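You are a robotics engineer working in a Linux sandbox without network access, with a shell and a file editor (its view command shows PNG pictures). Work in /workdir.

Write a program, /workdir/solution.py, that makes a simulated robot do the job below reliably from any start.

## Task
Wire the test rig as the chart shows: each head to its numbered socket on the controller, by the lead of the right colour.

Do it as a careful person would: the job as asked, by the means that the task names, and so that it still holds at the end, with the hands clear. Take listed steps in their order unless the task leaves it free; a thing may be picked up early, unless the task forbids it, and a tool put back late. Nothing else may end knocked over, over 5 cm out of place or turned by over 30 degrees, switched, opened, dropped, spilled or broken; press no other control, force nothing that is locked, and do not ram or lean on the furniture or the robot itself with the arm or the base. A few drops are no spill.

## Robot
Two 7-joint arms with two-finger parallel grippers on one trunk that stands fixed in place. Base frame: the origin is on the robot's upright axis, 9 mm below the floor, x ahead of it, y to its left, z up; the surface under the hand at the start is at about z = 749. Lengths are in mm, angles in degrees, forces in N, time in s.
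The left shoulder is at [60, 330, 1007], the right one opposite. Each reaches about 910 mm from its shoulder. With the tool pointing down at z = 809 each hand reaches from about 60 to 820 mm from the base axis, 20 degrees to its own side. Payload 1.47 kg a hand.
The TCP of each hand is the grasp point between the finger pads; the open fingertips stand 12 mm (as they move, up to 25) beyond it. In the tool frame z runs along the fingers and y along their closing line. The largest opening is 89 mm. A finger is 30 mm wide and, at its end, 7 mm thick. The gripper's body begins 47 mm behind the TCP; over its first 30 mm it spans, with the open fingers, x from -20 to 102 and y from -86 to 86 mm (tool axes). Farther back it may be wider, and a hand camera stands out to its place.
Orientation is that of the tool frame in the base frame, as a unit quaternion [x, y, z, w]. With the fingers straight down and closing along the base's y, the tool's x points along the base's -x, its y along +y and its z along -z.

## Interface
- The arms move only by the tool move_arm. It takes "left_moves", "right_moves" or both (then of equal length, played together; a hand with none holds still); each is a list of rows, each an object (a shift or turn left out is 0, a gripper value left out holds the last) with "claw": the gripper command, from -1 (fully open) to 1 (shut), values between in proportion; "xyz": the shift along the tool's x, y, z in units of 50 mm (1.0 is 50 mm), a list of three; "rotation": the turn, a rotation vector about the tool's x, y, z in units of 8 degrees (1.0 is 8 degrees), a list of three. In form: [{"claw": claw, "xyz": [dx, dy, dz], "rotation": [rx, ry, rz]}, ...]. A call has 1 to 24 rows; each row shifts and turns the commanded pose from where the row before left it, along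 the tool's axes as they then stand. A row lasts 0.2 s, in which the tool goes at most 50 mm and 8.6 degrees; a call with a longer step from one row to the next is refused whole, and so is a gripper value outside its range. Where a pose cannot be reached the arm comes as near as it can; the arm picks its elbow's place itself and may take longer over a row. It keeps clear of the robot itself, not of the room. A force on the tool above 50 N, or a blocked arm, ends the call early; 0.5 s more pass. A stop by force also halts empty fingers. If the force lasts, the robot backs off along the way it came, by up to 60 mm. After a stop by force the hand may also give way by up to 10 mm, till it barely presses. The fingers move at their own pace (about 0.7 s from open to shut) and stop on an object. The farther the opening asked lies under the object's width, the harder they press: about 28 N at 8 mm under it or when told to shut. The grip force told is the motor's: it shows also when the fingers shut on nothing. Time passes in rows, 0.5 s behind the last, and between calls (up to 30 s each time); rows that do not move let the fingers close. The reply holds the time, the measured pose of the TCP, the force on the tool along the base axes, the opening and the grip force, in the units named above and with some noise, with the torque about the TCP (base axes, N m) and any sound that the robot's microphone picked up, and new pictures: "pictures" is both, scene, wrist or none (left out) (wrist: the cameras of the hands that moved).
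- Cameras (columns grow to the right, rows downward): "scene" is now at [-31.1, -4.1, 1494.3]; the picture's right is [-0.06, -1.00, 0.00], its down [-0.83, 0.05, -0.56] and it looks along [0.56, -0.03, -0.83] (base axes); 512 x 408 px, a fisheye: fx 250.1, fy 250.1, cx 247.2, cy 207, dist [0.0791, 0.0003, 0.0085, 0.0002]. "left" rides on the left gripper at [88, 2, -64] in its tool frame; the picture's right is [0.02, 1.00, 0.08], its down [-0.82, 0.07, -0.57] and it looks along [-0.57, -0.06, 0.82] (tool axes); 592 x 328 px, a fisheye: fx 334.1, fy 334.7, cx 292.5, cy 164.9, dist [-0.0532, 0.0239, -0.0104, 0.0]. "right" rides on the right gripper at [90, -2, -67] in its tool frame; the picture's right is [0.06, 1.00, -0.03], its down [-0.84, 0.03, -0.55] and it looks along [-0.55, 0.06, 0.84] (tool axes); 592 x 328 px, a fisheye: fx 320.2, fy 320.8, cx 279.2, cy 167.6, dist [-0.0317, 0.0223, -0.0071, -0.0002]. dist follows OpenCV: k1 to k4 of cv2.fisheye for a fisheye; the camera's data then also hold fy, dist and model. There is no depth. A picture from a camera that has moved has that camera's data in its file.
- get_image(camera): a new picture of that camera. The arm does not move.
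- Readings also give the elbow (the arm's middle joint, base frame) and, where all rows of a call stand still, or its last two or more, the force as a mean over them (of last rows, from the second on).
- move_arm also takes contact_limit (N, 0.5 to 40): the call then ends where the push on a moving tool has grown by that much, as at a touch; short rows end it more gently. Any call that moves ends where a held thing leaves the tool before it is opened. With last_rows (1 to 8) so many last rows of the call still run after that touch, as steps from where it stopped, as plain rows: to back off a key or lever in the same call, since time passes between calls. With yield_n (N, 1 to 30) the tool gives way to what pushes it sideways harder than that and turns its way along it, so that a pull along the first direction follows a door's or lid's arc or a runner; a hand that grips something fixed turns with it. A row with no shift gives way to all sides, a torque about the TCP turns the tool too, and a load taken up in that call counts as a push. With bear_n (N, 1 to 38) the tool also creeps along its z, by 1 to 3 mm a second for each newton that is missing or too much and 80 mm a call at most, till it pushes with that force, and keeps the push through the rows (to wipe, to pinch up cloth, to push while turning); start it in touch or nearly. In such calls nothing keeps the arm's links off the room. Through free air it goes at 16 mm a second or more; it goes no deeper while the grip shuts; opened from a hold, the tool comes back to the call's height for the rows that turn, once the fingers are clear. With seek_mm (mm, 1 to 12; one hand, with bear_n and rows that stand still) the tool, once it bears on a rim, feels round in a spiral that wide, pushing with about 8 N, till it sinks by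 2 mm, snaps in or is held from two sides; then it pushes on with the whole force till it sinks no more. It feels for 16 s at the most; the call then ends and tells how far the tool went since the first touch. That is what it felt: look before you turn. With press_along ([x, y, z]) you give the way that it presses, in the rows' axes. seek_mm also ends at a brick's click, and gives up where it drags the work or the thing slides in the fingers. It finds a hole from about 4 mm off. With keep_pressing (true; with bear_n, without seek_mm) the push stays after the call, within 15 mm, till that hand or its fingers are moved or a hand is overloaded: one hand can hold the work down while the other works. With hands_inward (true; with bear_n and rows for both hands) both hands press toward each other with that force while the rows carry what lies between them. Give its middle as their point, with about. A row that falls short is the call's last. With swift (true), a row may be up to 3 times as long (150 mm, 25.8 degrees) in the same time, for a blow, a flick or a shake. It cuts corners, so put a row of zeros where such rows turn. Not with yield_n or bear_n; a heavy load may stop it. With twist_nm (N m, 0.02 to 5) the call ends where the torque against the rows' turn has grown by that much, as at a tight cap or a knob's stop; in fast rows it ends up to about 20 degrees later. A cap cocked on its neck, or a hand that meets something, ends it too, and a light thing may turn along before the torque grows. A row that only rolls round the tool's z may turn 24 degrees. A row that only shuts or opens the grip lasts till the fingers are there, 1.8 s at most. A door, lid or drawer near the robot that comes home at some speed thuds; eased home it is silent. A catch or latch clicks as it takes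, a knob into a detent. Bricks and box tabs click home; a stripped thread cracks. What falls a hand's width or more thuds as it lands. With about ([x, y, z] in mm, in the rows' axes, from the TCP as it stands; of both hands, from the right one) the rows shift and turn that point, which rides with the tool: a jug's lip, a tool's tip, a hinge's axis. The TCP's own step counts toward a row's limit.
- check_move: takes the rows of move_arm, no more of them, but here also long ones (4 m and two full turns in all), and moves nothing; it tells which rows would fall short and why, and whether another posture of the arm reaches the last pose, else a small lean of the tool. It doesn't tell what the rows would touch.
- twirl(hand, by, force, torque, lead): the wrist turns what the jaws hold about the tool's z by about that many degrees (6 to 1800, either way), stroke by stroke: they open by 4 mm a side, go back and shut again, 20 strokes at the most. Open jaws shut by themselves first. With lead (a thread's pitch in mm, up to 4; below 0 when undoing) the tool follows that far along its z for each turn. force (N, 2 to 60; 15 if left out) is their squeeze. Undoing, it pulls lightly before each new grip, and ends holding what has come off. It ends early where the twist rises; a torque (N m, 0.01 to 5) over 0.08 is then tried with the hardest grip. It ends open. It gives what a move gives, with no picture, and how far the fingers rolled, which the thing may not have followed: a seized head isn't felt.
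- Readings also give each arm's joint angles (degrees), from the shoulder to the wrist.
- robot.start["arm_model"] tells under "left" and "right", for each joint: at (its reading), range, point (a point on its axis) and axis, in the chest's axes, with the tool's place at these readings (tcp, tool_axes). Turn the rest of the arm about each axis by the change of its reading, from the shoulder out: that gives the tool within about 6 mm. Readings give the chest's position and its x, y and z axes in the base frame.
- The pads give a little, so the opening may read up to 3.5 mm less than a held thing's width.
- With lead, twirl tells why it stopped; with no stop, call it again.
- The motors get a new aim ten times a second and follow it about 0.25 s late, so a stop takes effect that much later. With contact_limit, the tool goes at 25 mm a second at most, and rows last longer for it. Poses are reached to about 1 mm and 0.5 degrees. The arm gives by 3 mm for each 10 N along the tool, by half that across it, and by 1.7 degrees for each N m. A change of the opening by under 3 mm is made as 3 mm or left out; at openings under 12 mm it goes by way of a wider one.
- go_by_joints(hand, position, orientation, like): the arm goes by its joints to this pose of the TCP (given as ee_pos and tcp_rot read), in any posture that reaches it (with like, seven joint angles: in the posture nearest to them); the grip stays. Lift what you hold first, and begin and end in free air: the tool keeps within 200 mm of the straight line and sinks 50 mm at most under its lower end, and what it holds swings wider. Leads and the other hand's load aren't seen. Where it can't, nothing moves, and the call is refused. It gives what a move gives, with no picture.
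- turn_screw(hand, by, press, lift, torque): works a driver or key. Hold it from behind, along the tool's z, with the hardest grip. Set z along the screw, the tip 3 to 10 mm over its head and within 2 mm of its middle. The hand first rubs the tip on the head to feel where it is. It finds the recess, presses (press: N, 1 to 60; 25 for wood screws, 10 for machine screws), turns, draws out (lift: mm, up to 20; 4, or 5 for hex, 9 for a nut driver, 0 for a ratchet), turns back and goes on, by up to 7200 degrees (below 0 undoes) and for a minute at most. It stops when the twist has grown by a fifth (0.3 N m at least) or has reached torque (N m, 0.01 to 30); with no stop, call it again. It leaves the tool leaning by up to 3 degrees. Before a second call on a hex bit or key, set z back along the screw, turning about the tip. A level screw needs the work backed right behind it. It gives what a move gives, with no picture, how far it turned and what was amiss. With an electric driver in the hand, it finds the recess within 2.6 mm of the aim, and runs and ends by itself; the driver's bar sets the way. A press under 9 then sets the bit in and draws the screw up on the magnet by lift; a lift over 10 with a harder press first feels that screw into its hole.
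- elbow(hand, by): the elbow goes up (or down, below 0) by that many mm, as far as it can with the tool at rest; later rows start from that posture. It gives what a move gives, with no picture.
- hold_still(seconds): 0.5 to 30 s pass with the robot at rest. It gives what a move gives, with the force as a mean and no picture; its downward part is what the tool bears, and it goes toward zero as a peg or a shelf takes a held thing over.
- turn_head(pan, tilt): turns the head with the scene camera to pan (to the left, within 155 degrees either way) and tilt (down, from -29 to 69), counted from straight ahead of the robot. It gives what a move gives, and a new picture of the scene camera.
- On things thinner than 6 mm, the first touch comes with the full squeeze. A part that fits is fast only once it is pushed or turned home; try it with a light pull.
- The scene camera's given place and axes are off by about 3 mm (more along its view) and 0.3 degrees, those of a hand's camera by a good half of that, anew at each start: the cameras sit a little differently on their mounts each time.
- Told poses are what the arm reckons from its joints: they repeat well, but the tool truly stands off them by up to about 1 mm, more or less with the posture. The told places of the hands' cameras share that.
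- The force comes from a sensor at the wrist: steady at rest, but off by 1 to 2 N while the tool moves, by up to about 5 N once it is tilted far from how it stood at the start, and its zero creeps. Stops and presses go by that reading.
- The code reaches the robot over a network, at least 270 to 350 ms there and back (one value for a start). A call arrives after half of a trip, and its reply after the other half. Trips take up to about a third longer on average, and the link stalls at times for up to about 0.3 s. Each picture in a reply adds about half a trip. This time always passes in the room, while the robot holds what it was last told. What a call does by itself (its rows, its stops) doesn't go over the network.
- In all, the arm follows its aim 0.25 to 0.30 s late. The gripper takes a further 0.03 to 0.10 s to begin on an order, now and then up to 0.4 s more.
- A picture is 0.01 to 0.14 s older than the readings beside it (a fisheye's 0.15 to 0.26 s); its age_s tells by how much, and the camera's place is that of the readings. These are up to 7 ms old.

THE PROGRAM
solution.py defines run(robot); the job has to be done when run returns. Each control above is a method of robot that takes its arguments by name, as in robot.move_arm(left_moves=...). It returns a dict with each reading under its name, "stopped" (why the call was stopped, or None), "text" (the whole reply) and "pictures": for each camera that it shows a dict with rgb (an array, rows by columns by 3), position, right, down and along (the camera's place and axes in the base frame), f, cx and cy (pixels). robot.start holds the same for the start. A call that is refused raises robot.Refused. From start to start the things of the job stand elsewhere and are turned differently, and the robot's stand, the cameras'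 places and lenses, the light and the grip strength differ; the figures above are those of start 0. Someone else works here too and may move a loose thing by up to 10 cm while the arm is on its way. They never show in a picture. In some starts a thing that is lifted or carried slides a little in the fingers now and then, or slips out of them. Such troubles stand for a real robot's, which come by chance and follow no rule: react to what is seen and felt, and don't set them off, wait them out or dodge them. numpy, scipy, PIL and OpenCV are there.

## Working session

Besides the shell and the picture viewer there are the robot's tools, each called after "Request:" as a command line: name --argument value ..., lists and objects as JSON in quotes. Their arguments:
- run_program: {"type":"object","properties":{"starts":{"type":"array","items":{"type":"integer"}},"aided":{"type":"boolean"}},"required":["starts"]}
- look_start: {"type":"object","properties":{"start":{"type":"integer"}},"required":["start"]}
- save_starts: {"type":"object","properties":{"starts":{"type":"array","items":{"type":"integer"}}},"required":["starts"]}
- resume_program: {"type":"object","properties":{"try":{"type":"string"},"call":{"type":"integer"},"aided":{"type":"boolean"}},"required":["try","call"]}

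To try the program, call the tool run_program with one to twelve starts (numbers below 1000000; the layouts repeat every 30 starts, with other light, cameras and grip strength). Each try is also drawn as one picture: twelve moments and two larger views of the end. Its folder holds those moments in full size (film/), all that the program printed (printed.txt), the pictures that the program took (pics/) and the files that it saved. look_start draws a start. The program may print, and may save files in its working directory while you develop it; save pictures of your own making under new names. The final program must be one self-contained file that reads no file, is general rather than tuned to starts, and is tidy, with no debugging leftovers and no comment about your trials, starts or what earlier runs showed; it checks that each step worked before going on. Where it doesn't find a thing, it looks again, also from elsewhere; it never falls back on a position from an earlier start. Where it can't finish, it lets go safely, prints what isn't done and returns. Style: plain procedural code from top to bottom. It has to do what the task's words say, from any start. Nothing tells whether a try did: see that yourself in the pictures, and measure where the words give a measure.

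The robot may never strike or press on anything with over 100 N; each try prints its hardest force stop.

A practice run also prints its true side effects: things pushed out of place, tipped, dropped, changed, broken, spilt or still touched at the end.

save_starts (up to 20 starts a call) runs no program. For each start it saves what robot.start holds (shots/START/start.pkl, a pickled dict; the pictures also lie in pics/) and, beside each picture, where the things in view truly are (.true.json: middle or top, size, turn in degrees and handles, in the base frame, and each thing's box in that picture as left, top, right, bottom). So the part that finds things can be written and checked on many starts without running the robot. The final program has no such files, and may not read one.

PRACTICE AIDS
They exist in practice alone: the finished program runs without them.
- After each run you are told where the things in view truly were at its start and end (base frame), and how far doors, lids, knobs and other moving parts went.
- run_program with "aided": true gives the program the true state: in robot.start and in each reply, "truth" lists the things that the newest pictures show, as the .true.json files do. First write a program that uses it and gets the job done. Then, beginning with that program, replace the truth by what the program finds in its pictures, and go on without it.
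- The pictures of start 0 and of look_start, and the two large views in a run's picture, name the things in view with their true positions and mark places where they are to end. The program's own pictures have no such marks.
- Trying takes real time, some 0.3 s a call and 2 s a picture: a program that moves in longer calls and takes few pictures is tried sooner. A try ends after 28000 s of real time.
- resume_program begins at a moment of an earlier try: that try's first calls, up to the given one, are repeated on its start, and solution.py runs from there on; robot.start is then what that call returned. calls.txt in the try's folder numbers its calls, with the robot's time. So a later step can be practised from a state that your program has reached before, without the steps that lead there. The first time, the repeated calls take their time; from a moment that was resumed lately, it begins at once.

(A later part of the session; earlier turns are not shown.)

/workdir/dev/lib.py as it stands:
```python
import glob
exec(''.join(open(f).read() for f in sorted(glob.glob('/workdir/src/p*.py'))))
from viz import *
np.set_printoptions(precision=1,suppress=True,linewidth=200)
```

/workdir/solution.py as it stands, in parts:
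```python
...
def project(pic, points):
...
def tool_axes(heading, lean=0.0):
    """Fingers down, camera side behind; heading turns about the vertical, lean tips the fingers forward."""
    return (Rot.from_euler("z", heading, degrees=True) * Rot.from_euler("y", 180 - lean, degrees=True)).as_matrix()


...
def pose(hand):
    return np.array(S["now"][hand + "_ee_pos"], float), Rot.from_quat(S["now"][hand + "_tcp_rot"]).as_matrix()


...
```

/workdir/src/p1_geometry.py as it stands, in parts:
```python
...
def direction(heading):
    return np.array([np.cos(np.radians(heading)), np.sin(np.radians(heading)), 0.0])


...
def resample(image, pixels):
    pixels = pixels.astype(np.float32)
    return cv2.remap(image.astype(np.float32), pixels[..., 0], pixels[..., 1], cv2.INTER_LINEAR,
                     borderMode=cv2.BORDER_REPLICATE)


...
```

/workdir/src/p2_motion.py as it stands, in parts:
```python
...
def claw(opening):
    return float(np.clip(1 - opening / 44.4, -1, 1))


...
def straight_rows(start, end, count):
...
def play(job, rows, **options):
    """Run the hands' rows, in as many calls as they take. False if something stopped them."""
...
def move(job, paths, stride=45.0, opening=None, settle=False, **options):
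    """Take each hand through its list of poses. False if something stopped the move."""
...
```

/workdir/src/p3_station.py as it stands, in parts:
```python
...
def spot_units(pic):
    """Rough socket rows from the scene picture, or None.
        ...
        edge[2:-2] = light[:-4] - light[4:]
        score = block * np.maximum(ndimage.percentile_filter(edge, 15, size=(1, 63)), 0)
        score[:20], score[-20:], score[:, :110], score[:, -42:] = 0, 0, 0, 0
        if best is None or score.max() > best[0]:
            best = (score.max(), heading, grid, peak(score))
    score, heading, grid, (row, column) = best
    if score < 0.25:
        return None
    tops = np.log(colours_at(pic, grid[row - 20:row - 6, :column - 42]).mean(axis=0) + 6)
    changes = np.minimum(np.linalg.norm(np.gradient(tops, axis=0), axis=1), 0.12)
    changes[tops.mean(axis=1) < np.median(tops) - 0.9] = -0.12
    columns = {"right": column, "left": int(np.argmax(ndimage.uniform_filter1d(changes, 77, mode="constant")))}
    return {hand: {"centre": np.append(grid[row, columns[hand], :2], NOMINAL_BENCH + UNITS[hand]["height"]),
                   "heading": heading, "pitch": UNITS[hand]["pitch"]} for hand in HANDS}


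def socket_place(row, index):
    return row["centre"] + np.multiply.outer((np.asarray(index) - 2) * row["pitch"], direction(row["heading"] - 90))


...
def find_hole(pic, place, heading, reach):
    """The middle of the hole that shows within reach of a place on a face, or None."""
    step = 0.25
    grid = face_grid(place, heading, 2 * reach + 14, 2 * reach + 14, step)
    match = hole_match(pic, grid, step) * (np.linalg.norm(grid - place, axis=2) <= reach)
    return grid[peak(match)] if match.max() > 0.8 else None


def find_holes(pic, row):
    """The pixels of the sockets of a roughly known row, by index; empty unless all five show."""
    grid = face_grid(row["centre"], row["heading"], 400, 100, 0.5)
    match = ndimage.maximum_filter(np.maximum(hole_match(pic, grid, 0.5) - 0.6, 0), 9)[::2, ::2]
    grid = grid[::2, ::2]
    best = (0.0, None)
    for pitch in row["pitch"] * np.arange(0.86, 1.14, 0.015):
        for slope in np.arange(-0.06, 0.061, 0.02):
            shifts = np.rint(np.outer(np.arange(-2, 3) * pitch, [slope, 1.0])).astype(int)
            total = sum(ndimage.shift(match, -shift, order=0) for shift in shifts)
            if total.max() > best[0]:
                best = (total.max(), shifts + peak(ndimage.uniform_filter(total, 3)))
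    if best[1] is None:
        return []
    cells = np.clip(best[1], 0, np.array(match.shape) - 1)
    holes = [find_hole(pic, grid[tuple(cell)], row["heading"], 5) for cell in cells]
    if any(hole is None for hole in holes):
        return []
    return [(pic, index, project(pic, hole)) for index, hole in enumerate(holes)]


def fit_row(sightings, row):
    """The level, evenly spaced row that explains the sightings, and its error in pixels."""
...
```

View /workdir/tmp/a.png

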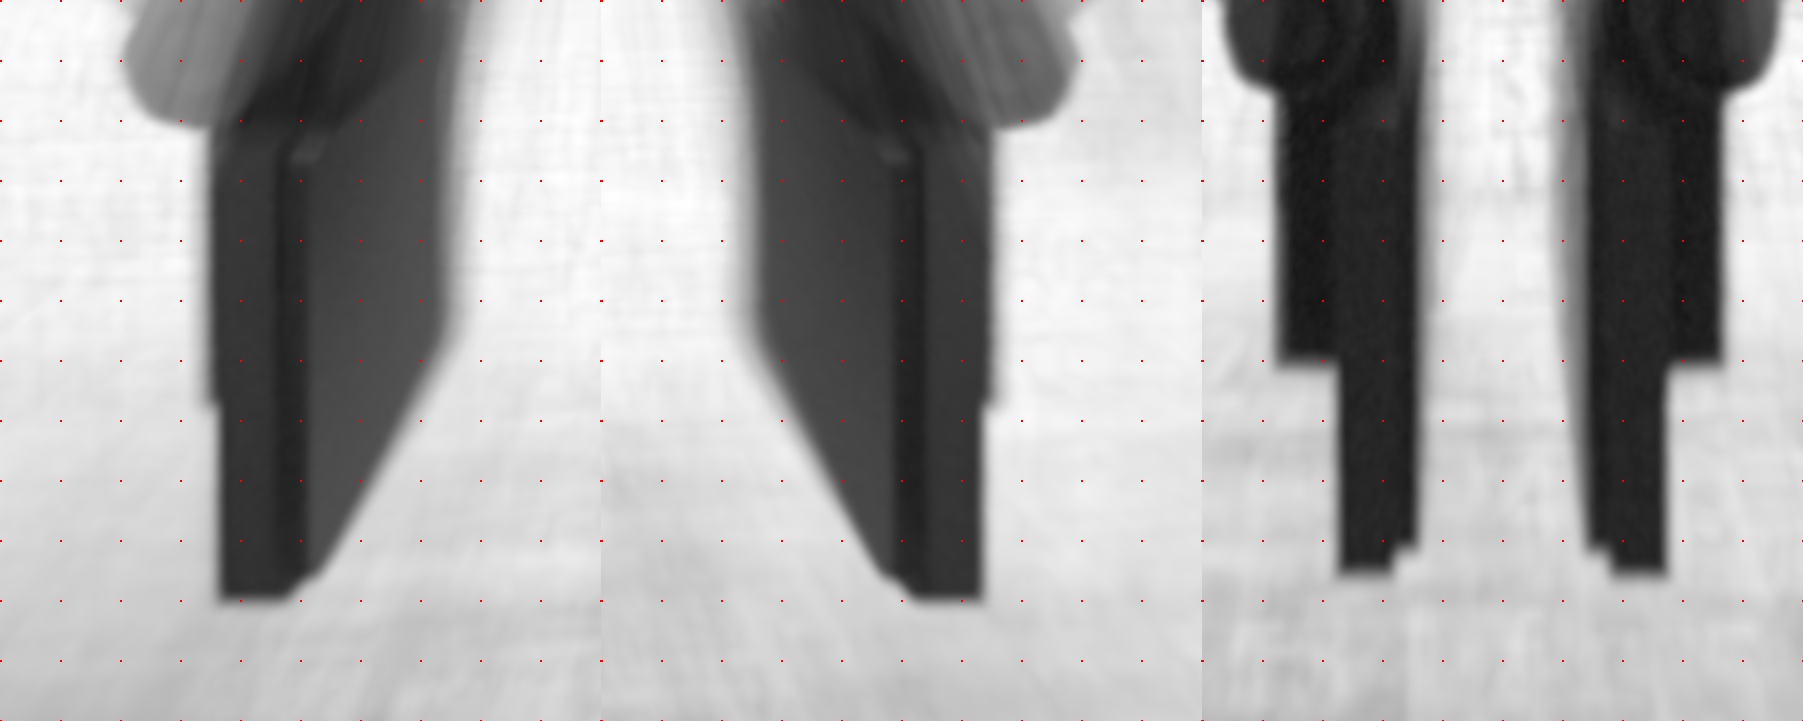

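```bash
cd /workdir; python3 - <<'E'
s=open('src/p3_station.py').read()
s=s.replace(":column - 42]",":column - 52]")
s=s.replace('row["heading"], 400, 100, 0.5)','row["heading"], 480, 100, 0.5)')
s=s.replace("ndimage.shift(match, -shift, order=0)","np.roll(match, -shift, axis=(0, 1))")
s+='''def camera_shift(pics):
    """How far a hand's camera sits from its told place, from the outline of the open fingers."""
    edges = []
    for pic in pics:
        inner = pic["opening"] / 2 + 0.8
        outline = np.array([[-15.8, inner, -18.0], [-15.8, inner, 11.4], [14.0, inner, 11.4],
                            [14.0, inner + 7.2, 11.4], [14.0, inner + 7.2, -5.0]])
        spots = np.concatenate([np.linspace(a, b, 14)[2:-2] for a, b in zip(outline, outline[1:])])
        ahead = spots + 0.01 * np.repeat(np.diff(outline, axis=0), 10, axis=0)
        light = ndimage.gaussian_filter(pic["rgb"].mean(axis=2), 0.8)
        place, axes = pic["tool"]
        for side in (1, -1):
            points = place + spots * [1, side, 1] @ axes.T
            tangent = project(pic, place + ahead * [1, side, 1] @ axes.T) - project(pic, points)
            outward = tangent[:, ::-1] * [side, -side] / np.linalg.norm(tangent, axis=1, keepdims=True)
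            edges.append((pic, light, points, outward))

    def contrast(shifts, gap):
        total = 0.0
        for pic, light, points, outward in edges:
            pixels = project(pic, points - (shifts @ pic["tool"][1].T)[:, None])
            a, b, c, d = (resample(light, pixels + k * outward) for k in (gap, -gap, 4, -4))
            total = total + ((a - b) / (c + d + 20)).mean(axis=1)
        return total

    shift = np.zeros(3)
    for reach, count, gap in ((7.0, 15, 2.0), (1.5, 11, 1.2), (0.4, 9, 1.2)):
        trials = shift + np.stack(np.meshgrid(*[np.linspace(-reach, reach, count)] * 3), axis=-1).reshape(-1, 3)
        shift = trials[np.argmax(contrast(trials, gap))]
    return shift


def prepare(job):
    """Open both hands, take them out of the scene camera's way and set their cameras right."""
    pics = {hand: [wrist_picture(job, hand)] for hand in HANDS}
    aside = {"left": [(np.array([300.0, 520.0, 1050.0]), tool_axes(25, -10))],
             "right": [(np.array([310.0, -370.0, 1050.0]), tool_axes(-5, -10))]}
    move(job, aside, opening=89, pictures="wrist")
    for hand in HANDS:
        pics[hand].append(wrist_picture(job, hand))
        job["camera shift"][hand] = camera_shift([pic for pic in pics[hand] if pic["opening"] > 85])


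def unit_view(row, hand, back, across):
    """A pose from which the hand's camera sees the sockets below its shut fingers."""
    place = row["centre"] - back * direction(row["heading"]) + across * direction(row["heading"] + 90)
    return place + (70 + 0.85 * back) * UP, tool_axes(row["heading"] + 5 * SIDE[hand], 25)


def survey_units(job):
    """Measure both socket rows. Gives each hand's pictures of its unit, or None."""
    for pan, tilt in ((3, 45), (-10, 38), (15, 52)):
        job["now"] = job["robot"].turn_head(pan=pan, tilt=tilt)
        job["scene"] = job["now"]["pictures"]["scene"]
        rows = spot_units(job["scene"])
        if rows is None:
            continue
        sightings = {hand: [] for hand in HANDS}
        errors = dict.fromkeys(HANDS, np.inf)
        for back, across in ((85, 0), (55, 75), (55, -75), (65, 20), (110, 90), (110, -90)):
            move(job, {hand: [unit_view(rows[hand], hand, back, across)] for hand in HANDS},
                 opening=0, pictures="wrist")
            for hand in HANDS:
                sightings[hand] += find_holes(wrist_picture(job, hand), rows[hand])
                if len(sightings[hand]) >= 10:
                    row, errors[hand] = fit_row(sightings[hand], rows[hand])
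                    rows[hand] = row if errors[hand] < 1.2 else rows[hand]
            if all(len(sightings[hand]) >= 15 and errors[hand] < 1.2 for hand in HANDS):
                job["rows"] = rows
                return {hand: [pic for pic, index, _ in sightings[hand] if index == 0] for hand in HANDS}
        move(job, {hand: [(np.array([300.0, 450 * SIDE[hand], 1050.0]), tool_axes(15 * SIDE[hand]))] for hand in HANDS})
    return None


'''
open('src/p3_station.py','w').write(s)
E
cat > dev/hooks.py <<'E'


# ---- development hooks
import pickle
np.set_printoptions(precision=1, suppress=True, linewidth=200, legacy="1.25")
_n = [0]
_wp = wrist_picture
def wrist_picture(job, hand):
    import sys
    pic = _wp(job, hand)
    _n[0] += 1
    who = sys._getframe(1).f_code.co_name
    if who.startswith("<"): who = sys._getframe(2).f_code.co_name
    pic["id"] = _n[0]
    pic["truth"] = job["now"].get("truth")
    pickle.dump({"pic": pic, "hand": hand, "job": {k: v for k, v in job.items() if k not in ("robot", "now", "scene", "views")}, "time": job["now"]["time"]}, open("w%03d_%s_%s.pkl" % (_n[0], hand, job.get("tag", who)), "wb"))
    return pic
E
cat > dev/exp5.py <<'E'


def show(job, hand, what, col=None):
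    r = job["now"]; p, R = pose(job, hand)
    out = [l for l in r["text"].split("\n") if not l.startswith(("left", "right", "chest", "head pan", "time")) or "sank" in l or "felt" in l or "went" in l]
    print(what, r["time"], hand, p, "F", r[hand + "_ft_force"], "open", r[hand + "_opening"], "J", np.round(r[hand + "_joint angles"]), out)
    if col:
        c = [t for t in r.get("truth", []) if t["name"] == col + " plug"]
        if c:
            t = min(c, key=lambda t: np.linalg.norm(np.array(t["centre"]) - p))
            print("      inhand", R.T @ (np.array(t["centre"]) - p), "dyaw", round((t["yaw"] - np.degrees(np.arctan2(-R[1, 0], -R[0, 0]))) % 180 - 90, 1), "tilt", t.get("tilt"))


def run(robot):
    job = {"robot": robot, "now": robot.start, "camera shift": {h: np.zeros(3) for h in HANDS}}
    prepare(job)
    print(job["camera shift"])
    pics = survey_units(job)
    pickle.dump(job["scene"], open("scene.pkl", "wb"))
    rows = job["rows"]; print(job["now"]["time"], rows)
    def over(h):
        r = rows[h]
        return r["centre"] * [1, 1, 0] + [0, 0, NOMINAL_BENCH + 350] - 160 * direction(r["heading"]) + 110 * SIDE[h] * direction(r["heading"] + 90), tool_axes(r["heading"] + 10 * SIDE[h], -5)
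    move(job, {h: [over(h)] for h in HANDS}, pictures="wrist")
    job["tag"] = "over"
    for h in HANDS: wrist_picture(job, h); show(job, h, "over")
    T = job["now"]["truth"]
    for h in HANDS:
        r = rows[h]; col = COLOURS[int(r["centre"][0] * 10) % 5]
        for _ in range(5):
            t = max([t for t in T if t["name"] == col + " plug"], key=lambda t: t["centre"][1] * SIDE[h])
            c = np.array(t["centre"]); a = t["yaw"] % 180 + 90
            a = a if np.sin(np.radians(a)) * SIDE[h] > 0 else a - 180
            if (r["centre"] - c) @ direction(r["heading"]) > 85: break
            col = COLOURS[COLOURS.index(col) - 1]
        print("=====", h, col, c, a)
        R = tool_axes(a, 3); g = c - 6 * direction(a) - 18.5 * R[:, 2]
        hov = g + 55 * UP + 35 * direction(a)
        move(job, {h: [(hov + 100 * UP, R), (hov, R)]}, opening=26, pictures="wrist")
        job["tag"] = "hover"; wrist_picture(job, h); show(job, h, "hover", col)
        move(job, {h: [(g + 20 * UP, R), (g + 7 * UP, R)]}, stride=20)
        move(job, {h: [(g - 8 * UP, R)]}, contact_limit=4); show(job, h, "touch")
        p = pose(job, h)[0]
        play(job, {h: straight_rows(pose(job, h), (p + 1.0 * UP, R), 1) + [{}, {"claw": 1.0}, {}]}, pictures="wrist")
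        job["tag"] = "grip"; wrist_picture(job, h); show(job, h, "grip", col)
        p, R1 = pose(job, h); held = R1.T @ (c - p); held[1] = 0
        k = (0 if h == "left" else 4) if int(r["centre"][1]) % 2 else (4 if h == "left" else 0)
        s = socket_place(r, k); d = direction(r["heading"]); R2 = tool_axes(r["heading"], 3)
        at = lambda depth: (s + (depth - 24) * d - R2 @ held, R2)
        move(job, {h: [(p + 130 * UP, R), (at(-30)[0] * [1, 1, 0] + [0, 0, p[2] + 130], R2), at(-16)]}, stride=30, pictures="wrist")
        job["tag"] = "front"; pic = wrist_picture(job, h); show(job, h, "front", col)
        hole = find_hole(pic, s, r["heading"], 5)
        print("socket", k, "pose err", pose(job, h)[0] - at(-16)[0], "hole", None if hole is None else hole - s)
        if np.linalg.norm(pose(job, h)[0] - at(-16)[0]) < 3:
            if hole is not None: s = hole
            move(job, {h: [at(-2)]}, settle=True); show(job, h, "near")
            play(job, {h: [{}] * 4}, bear_n=24, seek_mm=4, press_along=(R2.T @ d).tolist(), pictures="wrist"); show(job, h, "seek", col)
            print("   rel", tool_axes(r["heading"]).T @ (pose(job, h)[0] - at(0)[0]))
        play(job, {h: [{"claw": claw(26)}, {}]}); show(job, h, "open")
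        move(job, {h: [(pose(job, h)[0] + 60 * UP, R2)]}, pictures="wrist")
        job["tag"] = "after"; wrist_picture(job, h); show(job, h, "after", col)
        move(job, {h: [over(h)]})
E
cat src/p*.py dev/hooks.py dev/exp5.py > solution.py
```

```text
(no output)
```

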